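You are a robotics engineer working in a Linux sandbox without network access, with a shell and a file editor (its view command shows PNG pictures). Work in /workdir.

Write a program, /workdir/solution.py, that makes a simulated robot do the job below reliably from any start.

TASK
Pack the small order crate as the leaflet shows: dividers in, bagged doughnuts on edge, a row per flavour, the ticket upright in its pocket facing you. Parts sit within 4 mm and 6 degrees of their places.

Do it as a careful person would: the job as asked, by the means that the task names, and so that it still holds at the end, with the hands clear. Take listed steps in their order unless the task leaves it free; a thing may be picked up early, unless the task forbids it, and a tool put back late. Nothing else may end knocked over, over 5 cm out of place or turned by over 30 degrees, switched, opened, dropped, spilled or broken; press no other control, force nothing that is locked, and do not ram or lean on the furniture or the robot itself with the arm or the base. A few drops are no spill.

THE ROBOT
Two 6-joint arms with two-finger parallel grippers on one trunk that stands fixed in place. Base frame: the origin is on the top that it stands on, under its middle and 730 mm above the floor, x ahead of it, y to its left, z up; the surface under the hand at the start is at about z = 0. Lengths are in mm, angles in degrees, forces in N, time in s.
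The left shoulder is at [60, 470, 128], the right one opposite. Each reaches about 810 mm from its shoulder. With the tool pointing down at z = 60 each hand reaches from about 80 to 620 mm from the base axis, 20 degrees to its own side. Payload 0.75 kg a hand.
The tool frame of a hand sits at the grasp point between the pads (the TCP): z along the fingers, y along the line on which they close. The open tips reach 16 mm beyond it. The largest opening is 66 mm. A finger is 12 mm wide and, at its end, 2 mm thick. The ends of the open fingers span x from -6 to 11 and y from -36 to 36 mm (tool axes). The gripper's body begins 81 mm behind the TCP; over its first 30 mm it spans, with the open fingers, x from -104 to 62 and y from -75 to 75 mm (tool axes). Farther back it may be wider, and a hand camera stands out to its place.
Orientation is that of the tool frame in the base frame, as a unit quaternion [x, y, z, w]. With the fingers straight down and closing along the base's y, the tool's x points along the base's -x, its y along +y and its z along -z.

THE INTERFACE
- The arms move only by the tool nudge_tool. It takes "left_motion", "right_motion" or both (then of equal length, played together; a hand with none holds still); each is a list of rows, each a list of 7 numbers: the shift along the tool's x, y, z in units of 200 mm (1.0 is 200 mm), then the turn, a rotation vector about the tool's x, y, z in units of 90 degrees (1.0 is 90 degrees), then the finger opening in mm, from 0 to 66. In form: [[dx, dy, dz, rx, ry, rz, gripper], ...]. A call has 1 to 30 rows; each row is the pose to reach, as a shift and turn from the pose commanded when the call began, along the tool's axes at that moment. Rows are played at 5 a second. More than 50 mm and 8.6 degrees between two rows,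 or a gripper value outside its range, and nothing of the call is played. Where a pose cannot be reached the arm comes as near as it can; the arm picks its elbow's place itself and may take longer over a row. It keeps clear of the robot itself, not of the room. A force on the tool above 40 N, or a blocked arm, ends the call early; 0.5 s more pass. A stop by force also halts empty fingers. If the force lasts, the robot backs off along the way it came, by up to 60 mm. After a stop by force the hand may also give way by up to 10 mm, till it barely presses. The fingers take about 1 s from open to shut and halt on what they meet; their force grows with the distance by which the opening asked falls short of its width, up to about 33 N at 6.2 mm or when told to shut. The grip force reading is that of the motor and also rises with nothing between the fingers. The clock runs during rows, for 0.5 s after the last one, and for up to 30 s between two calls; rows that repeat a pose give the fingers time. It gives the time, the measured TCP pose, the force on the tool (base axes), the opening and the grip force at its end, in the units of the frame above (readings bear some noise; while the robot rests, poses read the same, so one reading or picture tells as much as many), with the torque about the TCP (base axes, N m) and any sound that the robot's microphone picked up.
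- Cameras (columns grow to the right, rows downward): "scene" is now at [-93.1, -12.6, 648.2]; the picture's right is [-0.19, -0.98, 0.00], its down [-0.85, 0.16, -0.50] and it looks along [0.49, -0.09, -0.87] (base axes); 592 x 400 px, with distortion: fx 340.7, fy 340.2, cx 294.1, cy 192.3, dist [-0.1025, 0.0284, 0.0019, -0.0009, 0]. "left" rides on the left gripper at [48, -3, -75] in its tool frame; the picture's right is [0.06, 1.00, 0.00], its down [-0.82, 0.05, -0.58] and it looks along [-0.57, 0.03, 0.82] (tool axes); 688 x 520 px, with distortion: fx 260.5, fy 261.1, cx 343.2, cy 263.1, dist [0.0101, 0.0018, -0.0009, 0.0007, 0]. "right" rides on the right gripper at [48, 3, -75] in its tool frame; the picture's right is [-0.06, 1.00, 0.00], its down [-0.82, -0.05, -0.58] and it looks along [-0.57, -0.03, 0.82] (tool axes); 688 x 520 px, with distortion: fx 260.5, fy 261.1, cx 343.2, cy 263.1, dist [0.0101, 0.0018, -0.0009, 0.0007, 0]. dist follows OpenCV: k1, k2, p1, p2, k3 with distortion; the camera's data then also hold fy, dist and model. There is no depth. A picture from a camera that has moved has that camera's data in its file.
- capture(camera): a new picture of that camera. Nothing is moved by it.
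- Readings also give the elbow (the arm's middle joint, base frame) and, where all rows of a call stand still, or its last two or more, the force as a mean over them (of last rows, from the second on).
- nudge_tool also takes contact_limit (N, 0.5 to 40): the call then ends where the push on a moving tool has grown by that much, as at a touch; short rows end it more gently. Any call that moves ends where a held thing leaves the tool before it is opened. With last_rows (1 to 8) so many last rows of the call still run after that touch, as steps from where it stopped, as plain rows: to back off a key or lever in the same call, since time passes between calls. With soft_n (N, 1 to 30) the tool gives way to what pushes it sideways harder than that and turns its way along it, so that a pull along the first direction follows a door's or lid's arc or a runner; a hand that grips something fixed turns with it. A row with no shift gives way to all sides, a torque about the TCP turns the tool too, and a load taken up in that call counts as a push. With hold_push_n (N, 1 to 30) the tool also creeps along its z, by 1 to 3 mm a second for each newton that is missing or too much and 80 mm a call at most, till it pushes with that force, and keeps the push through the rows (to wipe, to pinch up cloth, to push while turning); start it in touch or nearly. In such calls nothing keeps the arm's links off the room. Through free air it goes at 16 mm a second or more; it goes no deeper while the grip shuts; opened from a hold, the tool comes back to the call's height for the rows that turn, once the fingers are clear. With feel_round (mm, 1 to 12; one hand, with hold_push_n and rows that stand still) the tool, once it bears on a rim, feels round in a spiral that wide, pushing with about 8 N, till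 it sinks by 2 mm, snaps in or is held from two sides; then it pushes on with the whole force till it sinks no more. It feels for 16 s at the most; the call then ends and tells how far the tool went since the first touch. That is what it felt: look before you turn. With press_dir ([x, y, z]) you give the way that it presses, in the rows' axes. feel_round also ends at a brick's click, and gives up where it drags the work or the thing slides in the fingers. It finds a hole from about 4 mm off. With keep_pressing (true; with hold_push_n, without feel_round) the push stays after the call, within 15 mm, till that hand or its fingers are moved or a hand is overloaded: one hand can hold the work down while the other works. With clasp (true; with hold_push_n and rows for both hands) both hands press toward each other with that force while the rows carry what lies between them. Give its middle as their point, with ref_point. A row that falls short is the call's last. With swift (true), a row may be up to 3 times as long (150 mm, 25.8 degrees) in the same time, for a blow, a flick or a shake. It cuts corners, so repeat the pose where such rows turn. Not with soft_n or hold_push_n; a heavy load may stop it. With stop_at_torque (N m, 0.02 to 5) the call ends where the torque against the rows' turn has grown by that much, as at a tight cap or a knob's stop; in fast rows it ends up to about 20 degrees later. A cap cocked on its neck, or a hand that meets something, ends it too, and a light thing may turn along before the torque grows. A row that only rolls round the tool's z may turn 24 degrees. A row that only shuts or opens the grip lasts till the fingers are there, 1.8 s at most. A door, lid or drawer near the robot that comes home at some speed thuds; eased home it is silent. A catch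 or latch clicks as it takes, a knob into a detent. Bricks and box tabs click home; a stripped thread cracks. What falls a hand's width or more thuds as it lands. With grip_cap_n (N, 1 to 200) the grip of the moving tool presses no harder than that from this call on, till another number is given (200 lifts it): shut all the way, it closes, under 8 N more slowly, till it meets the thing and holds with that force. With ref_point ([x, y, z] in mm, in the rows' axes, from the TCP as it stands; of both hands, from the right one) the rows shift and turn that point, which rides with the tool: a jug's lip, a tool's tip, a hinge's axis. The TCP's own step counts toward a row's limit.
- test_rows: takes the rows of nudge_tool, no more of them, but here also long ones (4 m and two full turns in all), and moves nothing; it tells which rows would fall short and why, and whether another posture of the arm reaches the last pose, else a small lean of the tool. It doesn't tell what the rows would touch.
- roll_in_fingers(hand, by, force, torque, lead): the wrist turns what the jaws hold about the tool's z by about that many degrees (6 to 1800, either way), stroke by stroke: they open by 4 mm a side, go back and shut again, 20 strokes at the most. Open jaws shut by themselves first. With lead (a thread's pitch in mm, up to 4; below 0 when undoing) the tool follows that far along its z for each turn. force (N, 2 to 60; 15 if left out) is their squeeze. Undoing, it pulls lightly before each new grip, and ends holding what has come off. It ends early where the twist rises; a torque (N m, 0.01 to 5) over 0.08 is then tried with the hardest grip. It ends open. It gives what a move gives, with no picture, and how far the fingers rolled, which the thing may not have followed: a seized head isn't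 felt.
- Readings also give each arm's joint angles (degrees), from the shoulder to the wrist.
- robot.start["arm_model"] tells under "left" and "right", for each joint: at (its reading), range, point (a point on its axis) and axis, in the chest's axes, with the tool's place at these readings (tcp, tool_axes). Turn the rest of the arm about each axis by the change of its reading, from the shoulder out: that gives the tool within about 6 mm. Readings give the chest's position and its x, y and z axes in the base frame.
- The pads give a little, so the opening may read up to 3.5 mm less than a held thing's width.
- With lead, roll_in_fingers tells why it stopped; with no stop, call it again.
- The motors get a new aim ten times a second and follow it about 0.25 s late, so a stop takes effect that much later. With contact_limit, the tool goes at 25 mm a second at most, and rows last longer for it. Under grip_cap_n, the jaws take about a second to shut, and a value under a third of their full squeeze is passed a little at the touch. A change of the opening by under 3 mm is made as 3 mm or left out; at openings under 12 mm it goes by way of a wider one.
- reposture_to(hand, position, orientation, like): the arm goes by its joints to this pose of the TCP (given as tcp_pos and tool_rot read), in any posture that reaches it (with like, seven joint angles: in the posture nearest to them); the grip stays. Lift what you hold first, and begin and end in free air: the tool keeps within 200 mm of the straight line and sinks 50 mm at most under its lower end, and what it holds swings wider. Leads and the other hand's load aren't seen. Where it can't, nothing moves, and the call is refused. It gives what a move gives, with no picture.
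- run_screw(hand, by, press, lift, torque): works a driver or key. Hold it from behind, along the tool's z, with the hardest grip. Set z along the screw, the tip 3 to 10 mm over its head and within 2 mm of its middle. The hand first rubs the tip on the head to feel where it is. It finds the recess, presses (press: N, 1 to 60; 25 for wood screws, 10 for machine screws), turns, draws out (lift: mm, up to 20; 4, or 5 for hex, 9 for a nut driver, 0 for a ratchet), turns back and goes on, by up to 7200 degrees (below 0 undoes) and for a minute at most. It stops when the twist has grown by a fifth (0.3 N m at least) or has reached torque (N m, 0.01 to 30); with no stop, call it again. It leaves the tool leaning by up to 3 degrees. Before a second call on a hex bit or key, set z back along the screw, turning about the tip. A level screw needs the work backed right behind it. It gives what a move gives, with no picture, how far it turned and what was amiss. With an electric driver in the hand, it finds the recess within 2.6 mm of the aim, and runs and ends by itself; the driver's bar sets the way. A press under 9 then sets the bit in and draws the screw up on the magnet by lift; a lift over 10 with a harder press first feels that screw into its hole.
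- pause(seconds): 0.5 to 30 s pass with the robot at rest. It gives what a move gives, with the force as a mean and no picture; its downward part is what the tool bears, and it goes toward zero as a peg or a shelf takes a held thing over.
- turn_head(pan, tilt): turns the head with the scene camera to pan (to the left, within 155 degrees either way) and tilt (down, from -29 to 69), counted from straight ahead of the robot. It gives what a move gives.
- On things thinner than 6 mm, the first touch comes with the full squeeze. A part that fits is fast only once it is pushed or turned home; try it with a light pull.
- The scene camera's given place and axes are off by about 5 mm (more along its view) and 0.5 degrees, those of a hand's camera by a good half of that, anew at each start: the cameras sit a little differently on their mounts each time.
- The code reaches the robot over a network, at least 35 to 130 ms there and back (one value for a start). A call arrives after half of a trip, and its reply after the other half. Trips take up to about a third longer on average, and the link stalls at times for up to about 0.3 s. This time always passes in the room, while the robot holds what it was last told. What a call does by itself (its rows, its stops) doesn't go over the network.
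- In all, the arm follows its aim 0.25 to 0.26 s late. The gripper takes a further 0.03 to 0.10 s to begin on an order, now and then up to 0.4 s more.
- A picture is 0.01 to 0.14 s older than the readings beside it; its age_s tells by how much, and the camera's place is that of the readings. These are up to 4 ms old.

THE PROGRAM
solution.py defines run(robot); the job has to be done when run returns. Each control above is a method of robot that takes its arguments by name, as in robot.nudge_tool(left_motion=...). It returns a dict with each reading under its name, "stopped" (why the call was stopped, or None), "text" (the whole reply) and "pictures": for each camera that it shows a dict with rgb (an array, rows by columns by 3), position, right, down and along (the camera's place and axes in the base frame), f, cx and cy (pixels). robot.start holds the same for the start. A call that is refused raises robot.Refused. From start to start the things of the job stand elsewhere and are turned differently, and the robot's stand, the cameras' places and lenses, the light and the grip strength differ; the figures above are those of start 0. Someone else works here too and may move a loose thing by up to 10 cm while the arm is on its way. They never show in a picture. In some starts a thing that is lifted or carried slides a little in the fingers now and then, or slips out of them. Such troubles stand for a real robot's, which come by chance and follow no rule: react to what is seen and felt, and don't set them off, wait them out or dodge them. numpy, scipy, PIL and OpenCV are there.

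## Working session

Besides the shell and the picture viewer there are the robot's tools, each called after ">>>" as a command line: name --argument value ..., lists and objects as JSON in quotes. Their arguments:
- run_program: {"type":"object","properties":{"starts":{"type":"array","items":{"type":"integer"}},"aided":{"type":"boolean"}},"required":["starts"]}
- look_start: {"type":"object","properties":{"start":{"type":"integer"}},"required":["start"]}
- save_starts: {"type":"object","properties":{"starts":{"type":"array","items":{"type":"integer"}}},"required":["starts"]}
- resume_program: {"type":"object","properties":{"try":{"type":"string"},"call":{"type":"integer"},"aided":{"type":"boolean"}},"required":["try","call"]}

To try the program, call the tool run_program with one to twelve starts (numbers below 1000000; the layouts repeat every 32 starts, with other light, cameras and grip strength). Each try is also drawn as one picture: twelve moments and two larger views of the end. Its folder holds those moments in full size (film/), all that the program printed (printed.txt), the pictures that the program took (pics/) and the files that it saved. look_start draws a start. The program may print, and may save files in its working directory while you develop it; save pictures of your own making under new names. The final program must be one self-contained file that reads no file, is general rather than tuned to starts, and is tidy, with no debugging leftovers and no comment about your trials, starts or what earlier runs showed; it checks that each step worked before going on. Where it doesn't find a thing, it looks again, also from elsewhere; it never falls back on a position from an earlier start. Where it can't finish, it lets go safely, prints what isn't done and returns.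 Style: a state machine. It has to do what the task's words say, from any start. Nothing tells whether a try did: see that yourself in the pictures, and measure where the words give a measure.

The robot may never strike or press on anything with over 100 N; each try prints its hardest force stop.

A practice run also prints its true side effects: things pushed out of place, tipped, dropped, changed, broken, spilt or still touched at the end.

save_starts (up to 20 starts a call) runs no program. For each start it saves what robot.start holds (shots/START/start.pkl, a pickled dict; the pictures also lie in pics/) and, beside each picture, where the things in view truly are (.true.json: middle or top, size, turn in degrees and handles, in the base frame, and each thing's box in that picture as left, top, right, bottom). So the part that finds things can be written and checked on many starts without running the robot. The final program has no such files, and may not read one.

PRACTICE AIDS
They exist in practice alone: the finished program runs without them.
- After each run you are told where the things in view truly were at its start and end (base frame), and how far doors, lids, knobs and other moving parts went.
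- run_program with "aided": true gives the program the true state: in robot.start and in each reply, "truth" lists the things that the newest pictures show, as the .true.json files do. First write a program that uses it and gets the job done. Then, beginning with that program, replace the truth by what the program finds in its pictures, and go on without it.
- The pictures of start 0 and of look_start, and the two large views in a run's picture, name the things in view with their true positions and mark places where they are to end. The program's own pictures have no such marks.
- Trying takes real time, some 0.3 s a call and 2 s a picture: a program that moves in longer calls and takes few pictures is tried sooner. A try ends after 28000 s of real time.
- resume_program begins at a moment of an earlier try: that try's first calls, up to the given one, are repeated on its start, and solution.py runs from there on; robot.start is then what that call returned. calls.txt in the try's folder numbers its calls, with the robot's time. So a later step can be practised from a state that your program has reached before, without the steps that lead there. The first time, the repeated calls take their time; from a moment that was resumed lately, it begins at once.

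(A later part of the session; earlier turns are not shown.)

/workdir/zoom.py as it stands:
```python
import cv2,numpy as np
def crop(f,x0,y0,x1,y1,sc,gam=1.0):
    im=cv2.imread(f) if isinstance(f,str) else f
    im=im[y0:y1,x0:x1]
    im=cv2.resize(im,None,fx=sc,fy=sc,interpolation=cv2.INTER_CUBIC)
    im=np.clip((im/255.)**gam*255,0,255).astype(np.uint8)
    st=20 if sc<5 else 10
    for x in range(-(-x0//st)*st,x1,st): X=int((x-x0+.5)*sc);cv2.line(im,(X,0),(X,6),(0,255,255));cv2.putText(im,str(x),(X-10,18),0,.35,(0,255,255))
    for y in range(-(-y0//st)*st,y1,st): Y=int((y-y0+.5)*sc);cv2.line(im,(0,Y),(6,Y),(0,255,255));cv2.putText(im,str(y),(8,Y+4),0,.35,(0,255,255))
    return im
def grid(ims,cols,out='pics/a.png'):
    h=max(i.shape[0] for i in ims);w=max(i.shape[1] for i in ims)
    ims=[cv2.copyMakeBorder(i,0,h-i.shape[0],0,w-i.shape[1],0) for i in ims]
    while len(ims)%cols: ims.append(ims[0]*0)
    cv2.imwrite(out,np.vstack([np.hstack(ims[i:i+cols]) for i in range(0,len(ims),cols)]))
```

View /workdir/pics/a.png

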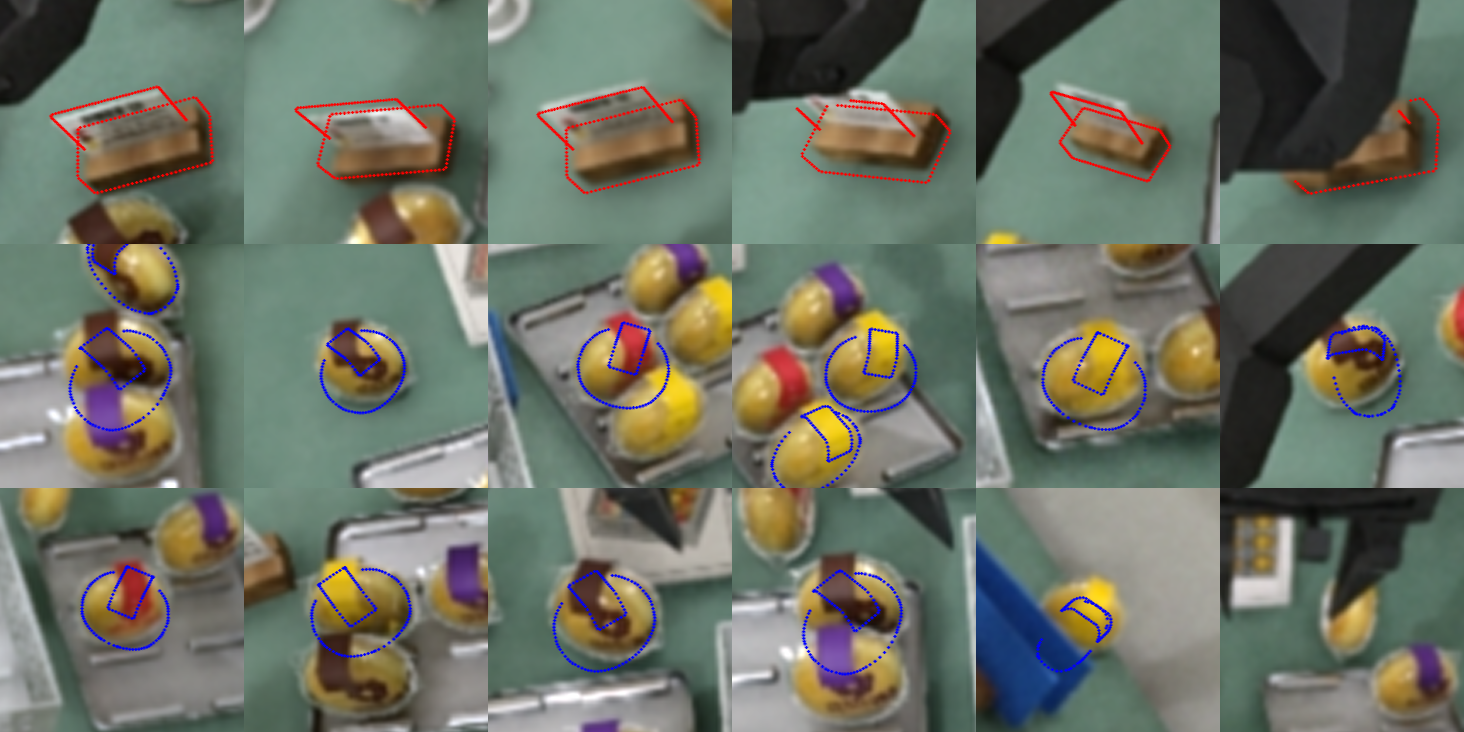

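```bash
cd /workdir && ls && wc -l parts/*.py && cat build.py dev.py && cat parts/p1_geometry.py parts/p2_kinematics.py
```

```text
__pycache__
_all.py
build.py
cal.pkl
campose.pkl
cfit.py
cfit2.py
cfit3.py
cfit4.py
dev.py
devlib.py
dn.pkl
fr.py
geo.py
kin.py
lay.py
mont.py
parts
pics
plotlay.py
poses0.pkl
poses1.pkl
poses2.pkl
rep.py
runs
shots
solution.py
start0
t_cal.py
t_cal2.py
t_cal3.py
t_crate.py
t_dn0.py
t_dn1.py
t_dn2.py
t_dv0.py
t_ekf.py
t_fing.py
t_fr.py
t_glob.py
t_scene.py
t_scene2.py
topv.py
tri.py
zoom.py
   90 parts/p1_geometry.py
  101 parts/p2_kinematics.py
  218 parts/p3_vision.py
  129 parts/p4_shapes.py
  102 parts/p5_search.py
  640 total
import glob,sys
def source(skip=()):
    return ''.join(open(f).read() for f in sorted(glob.glob('/workdir/parts/p*.py')) if not any(k in f for k in skip))
if __name__=='__main__':
    s=source()+''.join(open(f).read() for f in sys.argv[1:])
    open('/workdir/solution.py','w').write(s.rstrip()+'\n')
import build,json,glob,pickle,time,os
open('/workdir/_all.py','w').write(build.source())
from _all import *
from zoom import crop,grid
np.set_printoptions(precision=2,suppress=True,linewidth=200)
def pic(f):
    d=json.load(open(f.replace('.png','.json')));d['rgb']=cv2.imread(f)[...,::-1].copy();return d
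def canvas(v,sc=1):
    return cv2.resize(np.clip(v.rgb[...,::-1]*1.3,0,255).astype(np.uint8),None,fx=sc,fy=sc,interpolation=cv2.INTER_CUBIC if sc>1 else cv2.INTER_AREA)
def dots(im,v,shape,M,sc=1,col=(0,0,255),r=1):
    for e in shape(inv(M)[:3,3]):
        P=apply(M,e.points);uv=v.pixels(P);ok=(P[:,2]>15)&(v.sample(e.cover,uv,1)<.5)
        for u in (uv[ok]+.5)*sc-.5: cv2.circle(im,tuple(np.round(u*16).astype(int)),int(r*12),col,-1,cv2.LINE_AA,4)
    return im
"""Packs the small order crate: dividers, three rows of doughnuts, the ticket.

Lengths are in mm and angles in degrees. A pose is a 4x4 matrix, and a small change of
a pose is a 6-vector (shift, rotation vector) in the axes of that pose.
"""
from collections import namedtuple
from functools import cached_property
from itertools import product

import cv2
import numpy as np
from scipy.spatial.transform import Rotation

# ---------------------------------------------------------------------------- geometry

X, Y, Z = np.eye(3)
RAD = np.pi / 180
inv = np.linalg.inv
norm = np.linalg.norm


def frame(position=(0, 0, 0), axes=np.eye(3)):
    pose = np.eye(4)
    pose[:3, :3], pose[:3, 3] = axes, position
    return pose


def shift(x=0.0, y=0.0, z=0.0):
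    return frame((x, y, z))


def turn(axis, angle):
    """A turn about the x (0), y (1) or z (2) axis."""
    pose = np.eye(4)
    i, j = (axis + 1) % 3, (axis + 2) % 3
    pose[i, i] = pose[j, j] = np.cos(angle * RAD)
    pose[j, i] = np.sin(angle * RAD)
    pose[i, j] = -pose[j, i]
    return pose


def standing(x, y, z, yaw):
    return shift(x, y, z) @ turn(2, yaw)


def yaw_of(pose):
    return np.arctan2(pose[1, 0], pose[0, 0]) / RAD


def wrap(angle, period=360):
    return (angle + period / 2) % period - period / 2


def apply(pose, points):
    return np.asarray(points, float) @ pose[:3, :3].T + pose[:3, 3]


def moved(change):
    return frame(change[:3], cv2.Rodrigues(np.asarray(change[3:], float) * RAD)[0])


def change_of(pose):
    return np.r_[pose[:3, 3], Rotation.from_matrix(pose[:3, :3]).as_rotvec(degrees=True)]


def between(a, b):
    return change_of(inv(a) @ b)


def carry(pose):
    """The matrix that takes small changes from the axes of `pose` to those it is given in."""
    axes, matrix = pose[:3, :3], np.zeros((6, 6))
    matrix[:3, :3] = matrix[3:, 3:] = axes
    matrix[:3, 3:] = np.cross(pose[:3, 3], axes.T).T * RAD
    return matrix


def spread(*sigmas):
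    return np.diag(np.square(sigmas, dtype=float))


def ramp(value, low, high):
    """0 at `low`, 1 at `high`, clipped beyond."""
    return np.clip((value - low) / (high - low), 0, 1)


def unit(vectors):
    return vectors / (norm(vectors, axis=-1, keepdims=True) + 1e-9)


# ---------------------------------------------------------------------------- the arms' geometry

SIDES = ("left", "right")
SHOULDERS = {"left": np.array([60.0, 470, 128]), "right": np.array([60.0, -470, 128])}
UPPER_ARM, FOREARM, HAND = np.array([59.55, 0, 300]), 300.0, 199.7
JOINT_LOW = np.array([-170, -99, 20, -170, 12, -170])
JOINT_HIGH = np.array([170, 66, 172, 170, 122, 170])
DOWN = turn(1, 180)


def links(side, joints):
    """The frames of the shoulder, the elbow, the wrist and the tool."""
    shoulder = frame(SHOULDERS[side]) @ turn(2, joints[0]) @ turn(1, joints[1])
    elbow = shoulder @ frame(UPPER_ARM) @ turn(1, joints[2])
    wrist = elbow @ shift(z=FOREARM) @ turn(2, joints[3]) @ turn(1, joints[4])
    return shoulder, elbow, wrist, wrist @ turn(2, joints[5]) @ shift(z=HAND)


def tool_at(side, joints):
    return links(side, joints)[-1]


def joints_at(side, tool):
    """The elbow-up posture for a pose of the tool; the arm is stretched where that is too far."""
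    wrist = tool[:3, 3] - HAND * tool[:3, 2] - SHOULDERS[side]
    upper, kink = norm(UPPER_ARM), np.arctan2(UPPER_ARM[0], UPPER_ARM[2])
    bend = np.arccos(np.clip((wrist @ wrist - upper ** 2 - FOREARM ** 2) / (2 * upper * FOREARM), -1, 1))
    lean = np.arctan2(norm(wrist[:2]), wrist[2]) - np.arctan2(FOREARM * np.sin(bend), upper + FOREARM * np.cos(bend))
    waist, shoulder, elbow = np.array([np.arctan2(wrist[1], wrist[0]), lean - kink, bend + kink]) / RAD
    rest = (turn(2, waist) @ turn(1, shoulder + elbow)).T @ tool
    hand = np.arctan2(rest[1, 2], rest[0, 2]), np.arccos(np.clip(rest[2, 2], -1, 1)), np.arctan2(rest[2, 1], -rest[2, 0])
    return np.r_[waist, shoulder, elbow, np.array(hand) / RAD]


def within_limits(joints):
    return bool(((joints > JOINT_LOW) & (joints < JOINT_HIGH)).all())


def reading_of(reply, side):
    return frame(reply[f"{side}_tcp_pos"], Rotation.from_quat(reply[f"{side}_tool_rot"]).as_matrix())


class Calibration:
    """A Kalman filter over what the readings leave out, and over the crate's place.

    For each arm it holds the error of its foot, of its joints' zeros and of its camera's mount.
    """
    ARM = [1.5, 1.5, 1.5, 0.35, 0.35, 0.1, 1.2, 0.5, 0.7, 3.0, 1.0, 2.5, 2.0, 2.3, 3.3, 0.2, 0.2, 0.2]
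    FOOT, ZEROS, MOUNT = slice(0, 6), slice(6, 12), slice(12, 18)
    CRATE = slice(36, 39)
    UNMODELLED = spread(0.6, 0.6, 0.6, 0.13, 0.13, 0.13)

    def __init__(self, mounts):
        self.mounts = mounts
        self.state = np.zeros(39)
        self.doubt = spread(*self.ARM, *self.ARM, 1, 1, 1)

    def part(self, side, which):
        return self.state[18 * SIDES.index(side):][which]

    def tool(self, side, joints):
        return moved(self.part(side, self.FOOT)) @ tool_at(side, joints + self.part(side, self.ZEROS))

    def joints(self, side, tool):
        return joints_at(side, inv(moved(self.part(side, self.FOOT))) @ tool) - self.part(side, self.ZEROS)

    def mount(self, side):
        return self.mounts[side] @ moved(self.part(side, self.MOUNT))

    def camera(self, side, joints):
        return self.tool(side, joints) @ self.mount(side)

    def crate(self):
        x, y, yaw = self.state[self.CRATE]
        return standing(x, y, 0, yaw)

    def set_crate(self, pose, sigma, sigma_yaw):
        self.state[self.CRATE] = *pose[:2, 3], yaw_of(pose)
        self.doubt[self.CRATE, :] = self.doubt[:, self.CRATE] = 0
        self.loosen_crate(sigma, sigma_yaw)

    def loosen_crate(self, sigma, sigma_yaw):
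        self.doubt[self.CRATE, self.CRATE] += spread(sigma, sigma, sigma_yaw)

    def expect(self, model, noise):
        """The pose that `model` gives for the present state, its doubt, and its slopes over the state."""
        pose, slopes = model(), np.zeros((6, len(self.state)))
        for k in range(len(self.state)):
            self.state[k] += 0.01
            slopes[:, k] = between(pose, model()) / 0.01
            self.state[k] -= 0.01
        return pose, slopes @ self.doubt @ slopes.T + noise, slopes

    def learn(self, expected, seen):
        """Takes in a fit that began from what `expect` gave."""
        pose, doubt, slopes = expected
        gain = self.doubt @ slopes.T @ inv(doubt)
        self.state += gain @ between(pose, seen.pose)
        self.doubt -= gain @ (doubt - seen.doubt) @ gain.T
```

```bash
cd /workdir && cat parts/p3_vision.py parts/p4_shapes.py
```

```text
# ---------------------------------------------------------------------------- pictures

TABLE_TINT = np.array([-0.205, -0.095])   # log(red / green), log(blue / green) against grey
TABLE_GREEN = 105.0


class Balance:
    """One camera's colour cast and brightness, learnt from the table and the grey things."""
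    BIN, REACH = 0.0125, 0.8

    def __init__(self):
        self.counts = self.greens = 0

    def correct(self, rgb):
        pixels = cv2.blur(rgb.astype(np.float32), (4, 4))[::4, ::4].reshape(-1, 3)
        pixels = pixels[(pixels.max(1) > 45) & (pixels.max(1) < 245)]
        tint = np.log((pixels[:, [0, 2]] + 8) / (pixels[:, 1:2] + 8))
        bins = dict(bins=round(2 * self.REACH / self.BIN), range=[(-self.REACH, self.REACH)] * 2)
        self.counts = self.counts + np.histogram2d(*tint.T, **bins)[0]
        self.greens = self.greens + np.histogram2d(*tint.T, weights=pixels[:, 1], **bins)[0]
        counts = cv2.GaussianBlur(self.counts, (0, 0), 1.5) + 1e-6
        offset = np.round(TABLE_TINT / self.BIN).astype(int)
        both = np.sqrt(counts) * np.sqrt(np.roll(counts, -offset, (0, 1)))
        peak = np.array(np.unravel_index(both.argmax(), both.shape))
        table = tuple(peak + offset)
        green = cv2.GaussianBlur(self.greens, (0, 0), 1.5)[table] / counts[table]
        red, blue = np.exp(-((peak + 0.5) * self.BIN - self.REACH))
        gains = np.array([red, 1, blue]) * TABLE_GREEN / np.clip(green, 50, 160)
        return (rgb * gains).astype(np.float32)


class View:
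    """A picture with its camera, and maps that tell how much each pixel looks like a material."""

    def __init__(self, picture, balance):
        axes = np.array([picture["right"], picture["down"], picture["along"]], float).T
        self.stated = frame(picture["position"], Rotation.from_matrix(axes).as_matrix())
        self.pose, self.doubt = self.stated, spread(0, 0, 0, 0, 0, 0)
        self.focal = np.array([picture["f"], picture.get("fy", picture["f"])], float)
        self.centre = np.array([picture["cx"], picture["cy"]], float)
        self.dist = np.array(picture.get("dist", [0] * 5), float)
        self.rgb = cv2.GaussianBlur(balance.correct(picture["rgb"]), (0, 0), 0.7)
        self.size = np.array(self.rgb.shape[1::-1])
        self.maps = {}

    def pixels(self, points):
        """Where points, given in the camera's axes, show in the picture."""
        depth = np.maximum(points[..., 2], 1)
        x, y = points[..., 0] / depth, points[..., 1] / depth
        k1, k2, p1, p2, k3 = self.dist
        r = np.minimum(x * x + y * y, 4)
        radial = 1 + r * (k1 + r * (k2 + r * k3))
        return np.stack([x * radial + 2 * p1 * x * y + p2 * (r + 2 * x * x),
                         y * radial + p1 * (r + 2 * y * y) + 2 * p2 * x * y], -1) * self.focal + self.centre

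    def project(self, points):
        return self.pixels(apply(inv(self.pose), points))

    def ground(self, pixels, height):
        """The points at that height which show at these pixels."""
        matrix = np.array([[self.focal[0], 0, self.centre[0]], [0, self.focal[1], self.centre[1]], [0, 0, 1]])
        flat = cv2.undistortPoints(np.asarray(pixels, float).reshape(-1, 1, 2), matrix, self.dist)[:, 0]
        rays = np.c_[flat, np.ones(len(flat))] @ self.pose[:3, :3].T
        return self.pose[:3, 3] + rays * ((height - self.pose[2, 3]) / np.minimum(rays[:, 2:], -1e-3))

    def sample(self, name, pixels, outside=0.0):
        flat = np.asarray(pixels, np.float32).reshape(-1, 2)
        flat = np.r_[flat, np.zeros((-len(flat) % 256 + 256, 2), np.float32)].reshape(-1, 256, 2)
        values = cv2.remap(self[name], flat, None, cv2.INTER_LINEAR, borderValue=outside)
        return values.ravel()[:np.size(pixels) // 2].reshape(np.shape(pixels)[:-1])

    @cached_property
    def tints(self):
        red, green, blue = np.moveaxis(np.log(self.rgb + 8), 2, 0)
        return red - green, blue - green, self.rgb.max(2)

    def __getitem__(self, name):
        if name not in self.maps:
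            self.maps[name] = np.asarray(MAPS[name](self, *self.tints), np.float32)
        return self.maps[name]


def grown(mask, pixels):
    disc = cv2.getStructuringElement(cv2.MORPH_ELLIPSE, (2 * abs(pixels) + 1,) * 2)
    return (cv2.dilate if pixels > 0 else cv2.erode)(np.asarray(mask, np.uint8), disc)


# Each map is made from the view, log(red / green), log(blue / green) and the brightest channel.
MAPS = {
    "light": lambda v, r, b, top: np.log(v.rgb.mean(2) + 15) * 4,
    "bright": lambda v, r, b, top: top / 60,
    "nothing": lambda v, r, b, top: 0 * top,
    "table": lambda v, r, b, top: ramp(r, -0.05, -0.16) * ramp(b, 0.12, 0.0) * ramp(top, 25, 40),
    "not table": lambda v, r, b, top: 1 - v["table"],
    "blue": lambda v, r, b, top: ramp(b - r, 0.3, 0.8) * ramp(r, 0, -0.15),
    "warm": lambda v, r, b, top: ramp(r - b, 0.1, 0.7) * ramp(top, 25, 40),
    "bun": lambda v, r, b, top: ramp(b, -0.15, -0.45) * ramp(r, -0.05, 0.05) * ramp(r, 0.42, 0.28) * ramp(top, 45, 70),
    "strawberry": lambda v, r, b, top: ramp(r, 0.5, 1.0) * ramp(b, 0.45, 0.25),
    "chocolate": lambda v, r, b, top: (ramp(r + b / 2, 0.03, 0.22) * ramp(r, 0.8, 0.6) * ramp(b, 0.2, 0.05)
                                       * ramp(top, 135, 105) * ramp(top, 18, 30)),
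    "pineapple": lambda v, r, b, top: ramp(b, -0.75, -1.5) * ramp(r, 0.45, 0.3),
    "blueberry": lambda v, r, b, top: ramp(b, 0.2, 0.55) * ramp(r, 0, 0.25),
    "wood": lambda v, r, b, top: ramp(r, 0.1, 0.28) * ramp(r, 0.8, 0.65) * ramp(b, -0.1, -0.28) * ramp(b, -1.0, -0.8),
    "coloured": lambda v, r, b, top: ramp(np.hypot(r, b), 0.3, 0.5),
    "robot": lambda v, r, b, top: grown(grown((top < 48) & (np.hypot(r, b) < 0.25), -3), 6),
    "not crate": lambda v, r, b, top: np.maximum(v["robot"], grown(v["coloured"] > 0.5, 2)),
}

# ---------------------------------------------------------------------------- fitting shapes to pictures

# Points on edges of a shape, the edges' directions, the directions in which `feature` is higher
# (zero: either way) and the map that tells where they may be hidden.
Edges = namedtuple("Edges", "points along inward feature cover")
Fit = namedtuple("Fit", "pose doubt score share")


def lines(segments, feature, cover="robot", spacing=5.0):
    """Edges from (start, end, inward) triples."""
    start, end, inward = np.moveaxis(np.asarray(segments, float).reshape(-1, 3, 3), 1, 0)
    counts = np.maximum(1, np.round(norm(end - start, axis=1) / spacing)).astype(int)
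    which = np.repeat(np.arange(len(counts)), counts)
    share = (np.arange(len(which)) - (np.cumsum(counts) - counts)[which] + 0.5) / counts[which]
    return Edges(start[which] + share[:, None] * (end - start)[which], unit(end - start)[which], inward[which], feature, cover)


def outline(corners, eye, feature, spacing=5.0):
    """The silhouette of the convex body with these corners."""
    middle = corners.mean(0)
    ahead = unit(middle - eye)
    right = unit(np.cross(ahead, [0.3, 0.9, 0.1]))
    sight = (corners - eye) @ np.array([right, np.cross(ahead, right), ahead]).T
    hull = cv2.convexHull((1000 * sight[:, :2] / np.maximum(sight[:, 2:], 1)).astype(np.float32), returnPoints=False)
    start = corners[hull[:, 0]]
    end = np.roll(start, 1, 0)
    return lines(np.stack([start, end, unit(middle - (start + end) / 2)], 1), feature, spacing=spacing)


def only(edges, keep):
    return Edges(*(part[keep] for part in edges[:3]), *edges[3:])


def find_edges(view, edges, pose, reach):
    """Seeks each edge within `reach` pixels across its expected place.

    Gives, for the points in sight, the offsets found, the edges' strengths (0 to 1) and how the
    expected places depend on the pose.
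    """
    points = apply(pose, edges.points)
    at = view.pixels(points)
    seen = (points[:, 2] > 15) & (view.sample(edges.cover, at, 1) < 0.5) & (abs(at - view.size / 2) < view.size / 2 - 4).all(1)
    edges, points, at = only(edges, seen), points[seen], at[seen]
    across = unit(view.pixels(points + edges.along @ pose[:3, :3].T) - at)[:, ::-1] * [-1, 1]
    side = np.sign(((view.pixels(points + edges.inward @ pose[:3, :3].T) - at) * across).sum(1))[:, None]
    steps = np.arange(-reach - 1, reach + 1.1, 0.5)
    comb = at[:, None] + steps[:, None] * across[:, None]
    profile, hidden = view.sample(edges.feature, comb), view.sample(edges.cover, comb, 1) > 0
    slope = profile[:, 4:] - profile[:, :-4]
    slope = np.where(side == 0, abs(slope), slope * side) * ~(hidden[:, 4:] | hidden[:, :-4])
    steps = steps[2:-2]
    best = (np.minimum(slope, 0.7) + 0.1 * slope - 0.25 * abs(steps) / reach).argmax(1).clip(1, len(steps) - 2)
    before, peak, after = (slope[np.arange(len(best)), best + k] for k in (-1, 0, 1))
    offset = steps[best] + 0.5 * np.clip(0.5 * (before - after) / np.minimum(before - 2 * peak + after, -1e-6), -1, 1)
    gain = across * view.focal / points[:, 2:]
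    pull = np.c_[gain, -(gain * points[:, :2]).sum(1) / points[:, 2]] @ pose[:3, :3]
    return offset, ramp(peak, 0.1, 0.4), np.c_[pull, np.cross(edges.points, pull) * RAD]


def track(view, shape, pose, guess, weight, reaches):
    """Pulls a pose (in the camera's axes) onto the edges, held to `guess` with `weight`."""
    for reach in reaches:
        found = [find_edges(view, edges, pose, reach) for edges in shape(inv(pose)[:3, 3])]
        offset, strength, slopes = (np.concatenate(part) for part in zip(*found))
        drift, step = between(guess, pose), np.zeros(6)
        for _ in range(4):
            miss = offset - slopes @ step
            trust = strength / (1 + (miss / (0.3 * reach)) ** 2) ** 2 / (1 + 0.6 * reach) ** 2
            known = slopes.T @ (slopes * trust[:, None]) + weight
            step = np.linalg.solve(known, slopes.T @ (trust * offset) - weight @ drift)
        pose = pose @ moved(step)
    match = strength * np.exp(-(miss / (0.5 * reach)) ** 2)
    score = (match - 0.25).sum() - 0.5 * (drift + step) @ weight @ (drift + step)
    return Fit(pose, inv(known), score, match.sum() / max(len(match), 10))


def fit(view, shape, guess, doubt, rough=None, rounds=2):
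    """The best pose, in the camera's axes, of a shape that is expected at `guess` with `doubt`.

    A shape is a function from the eye's place, in the shape's axes, to a list of Edges.
    Rounds of random starts are drawn in turn from the doubt and from near the best pose so far.
    """
    weight, random = inv(doubt), np.random.default_rng(0)
    slopes = np.concatenate([find_edges(view, edges, guess, 2)[2] for edges in shape(inv(guess)[:3, 3])])
    blur = np.sqrt(((slopes @ doubt) * slopes).sum() / max(len(slopes), 1))
    reaches = [reach for reach in (24, 14, 8, 5, 3) if reach <= max(2 * blur, 5)]
    fine = (7, 5, 3, 2, 2) if blur > 3 else (3, 2, 2)
    best = track(view, shape, guess, guess, weight, (*reaches[:-2], *fine))
    for k in range(rounds):
        centre, scale = (best.pose, 0.3) if k % 3 else (guess, 1)
        starts = [track(view, rough or shape, centre @ moved(change), guess, weight, reaches)
                  for change in random.multivariate_normal(np.zeros(6), doubt * scale, 10)]
        starts = sorted(starts, key=lambda start: -start.score)[:3]
        best = max([best] + [track(view, shape, start.pose, guess, weight, fine) for start in starts], key=lambda f: f.score)
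    return best


def locate(view, shape, guess, doubt, rough=None, rounds=2):
    """Like `fit`, but with both poses in the base frame and the camera's own doubt added."""
    guess = inv(view.pose) @ guess
    lever = carry(inv(guess))
    found = fit(view, shape, guess, doubt + lever @ view.doubt @ lever.T, rough, rounds)
    return found._replace(pose=view.pose @ found.pose)


def on_table(sigma, sigma_yaw, sigma_height=0.5):
    """The doubt about a thing that is known to stand upright."""
    return spread(sigma, sigma, sigma_height, 0.3, 0.3, sigma_yaw)


# ---------------------------------------------------------------------------- the things' shapes

# The crate's origin is on the table under its middle; x runs along it, y toward the pocket.
CRATE = np.array([125.0, 96.5, 69.0])     # half length, half width, height
WALL, SLOT_X = 3.0, 41.5


def crate_walls():
    """Each wall's outward normal, its direction, its distance from the middle and its half length."""
    return [(sign * np.eye(3)[k], np.eye(3)[1 - k], CRATE[k], CRATE[1 - k]) for k in (0, 1) for sign in (-1, 1)]


def crate_edges():
    """The rim, the feet of the walls, and the windows and ribs with the normals of their faces."""
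    top, rim, feet, detail, faces = Z * CRATE[2], [], [], [], []
    for out, way, far, half in crate_walls():
        rim.append((out * far - way * half + top, out * far + way * half + top, -out))
        rim.append((out * (far - WALL) - way * (half - WALL) + top, out * (far - WALL) + way * (half - WALL) + top, out))
        feet.append((out * far - way * half, out * far + way * half, Z))
        count, pitch, width = (10, 16.05, 12.07) if out[0] else (14, 15.54, 11.66)
        for column, row, face in product((np.arange(count) - (count - 1) / 2) * pitch, range(3), (out, -out)):
            if out[0] or abs(abs(column) - SLOT_X) > 14:
                sill = out * far + (face - out) * WALL / 2 + way * column + Z * (17 + 15.38 * row)
                side, up = way * width / 2, Z * 11.4
                detail += [(sill - side, sill + side, -face), (sill - side + up, sill + side + up, 0 * Z)]
                detail += [(sill + k * side + up / 2, sill + k * side + up, 0 * Z) for k in (-1, 1)]
                faces += [(face, face), (face, face), (face, -way), (face, way)]
    for x, sign, k in product((-SLOT_X, SLOT_X), (-1, 1), (-1, 1)):
        back, front = sign * (CRATE[1] - WALL), sign * (CRATE[1] - WALL - 7)
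        for half, inward in ((6.1, -k * X), (3.9, k * X)):
            detail.append(((x + k * half, back, CRATE[2]), (x + k * half, front, CRATE[2]), inward))
            faces.append((Z, Z))
        for low, (half, face) in product(range(10, 60, 10), ((6.1, -k * X), (2.4, k * X))):
            detail.append(((x + k * half, front, low), (x + k * half, front, low + 10), 0 * Z))
            faces.append((-sign * Y, face))
    return (lines(rim, "light", "not crate"), lines(feet, "not table", "not crate", 8),
            lines(detail, "light", "not crate", 99), np.array(faces))


CRATE_RIM, CRATE_FEET, CRATE_DETAIL, CRATE_FACES = crate_edges()


def crate_outline(eye):
    points = CRATE_FEET.points
    facing = ((abs(points[:, :2]) > CRATE[:2] - 0.1) & (eye[:2] * np.sign(points[:, :2]) > CRATE[:2] + 10)).any(1)
    return [CRATE_RIM, only(CRATE_FEET, facing)]


def crate_shape(eye):
    points = CRATE_DETAIL.points
    sight = unit(eye - points)
    facing = (np.einsum("nij,nj->ni", CRATE_FACES, sight) > [0.2, 0.02]).all(1)
    at_rim = points[:, :2] + sight[:, :2] * ((CRATE[2] - points[:, 2:]) / np.maximum(sight[:, 2:], 0.01))
    inside = (abs(points[:, :2]) < CRATE[:2] - 1).all(1)
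    return crate_outline(eye) + [only(CRATE_DETAIL, facing & (~inside | (abs(at_rim) < CRATE[:2] - WALL).all(1)))]


# The tip, the inner and the outer edge of a finger as its camera sees them; y counts from the pad.
FINGER = np.array([[(10.3, -0.1, 16.55), (4.9, -0.05, 16.85), -Y],
                   [(-3.0, 0.42, 11.6), (-24.44, 6.44, -46.8), -Y],
                   [(9.44, 3.2, 13.24), (18.61, 24.07, -33.41), Y]])


def finger_shape(opening):
    finger = FINGER + np.array([1, 1, 0])[:, None] * Y * opening / 2
    edges = lines(np.r_[finger, finger * [1, -1, 1]], "bright", "nothing", 2.0)
    return lambda eye: [edges]


def box(half_x, half_y, low, high):
    return np.array(list(product((-half_x, half_x), (-half_y, half_y), (low, high))), float)


# A part's origin is its middle; x runs along it, y through its faces and z up.
FLAVOURS = ("strawberry", "chocolate", "pineapple", "blueberry")
BUN = np.array([(radius * np.cos(angle), side * y, radius * np.sin(angle))
                for radius, y in ((34.0, 4), (31.5, 11), (25, 16), (15, 18.5)) for side in (-1, 1)
                for angle in np.arange(0, 360, 10) * RAD])
BAND_HALF_WIDTH = 10.5
BAND_FOLD = np.array([(20.0, 20.0), (19.0, 25.0), (16.5, 30.7), (12.0, 35.0)])


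def doughnut_shape(flavour):
    """The bun's silhouette and the edges of the band that is folded over its top."""
    fold = np.r_[BAND_FOLD, BAND_FOLD[::-1] * [-1, 1]] @ np.array([Y, Z])
    wing = X * BAND_HALF_WIDTH
    normals = unit(np.cross(X, fold[:-1] - fold[1:]))
    sides = np.array([[(a + k * wing, b + k * wing, -k * X) for k in (-1, 1)] for a, b in zip(fold, fold[1:])])
    ends = np.array([(point - wing, point + wing, inward)
                     for point, inward in zip(fold, [Z, *(-normals[1:] - normals[:-1]), Z])])

    def shape(eye):
        facing = (unit(eye - fold[1:]) * normals).sum(1) > 0.05
        border = np.r_[False, facing] != np.r_[facing, False]
        bun = outline(BUN, eye, "warm", 3.5)
        bare = (abs(bun.points[:, 0]) > BAND_HALF_WIDTH + 7) | (bun.points[:, 2] < -10)
        return [only(bun, bare), lines(np.r_[sides[facing].reshape(-1, 3, 3), ends[border]], flavour, spacing=2.5)]
    return shape


DIVIDER, DIVIDER_PITCH = box(92.5, 2, -38, 38), 40.0
TICKET, TICKET_BLOCK = box(35, 1, -31, 31), box(41, 20, -39, -15)
TRAY = box(86, 95, 4, 16)


def divider_shape(eye):
    side = Y * np.sign(eye[1])
    crease = [(2 * side + (-90, 0, 38), 2 * side + (90, 0, 38), -side)] if abs(eye[1]) > 8 else []
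    return [outline(DIVIDER, eye, "blue", 3), lines(crease, "light")]


def divider_pair_shape(eye):
    return [edges._replace(points=edges.points + offset)
            for offset in np.outer((-0.5, 0.5), Y * DIVIDER_PITCH) for edges in divider_shape(eye - offset)]


def ticket_shape(eye):
    edges = outline(TICKET, eye, "light", 2)
    return [only(edges, edges.points[:, 2] > -13)]


def ticket_in_block_shape(eye):
    return ticket_shape(eye) + [outline(TICKET_BLOCK, eye, "wood", 3)]


def tray_shape(eye):
    return [outline(TRAY, eye, "not table")]
```

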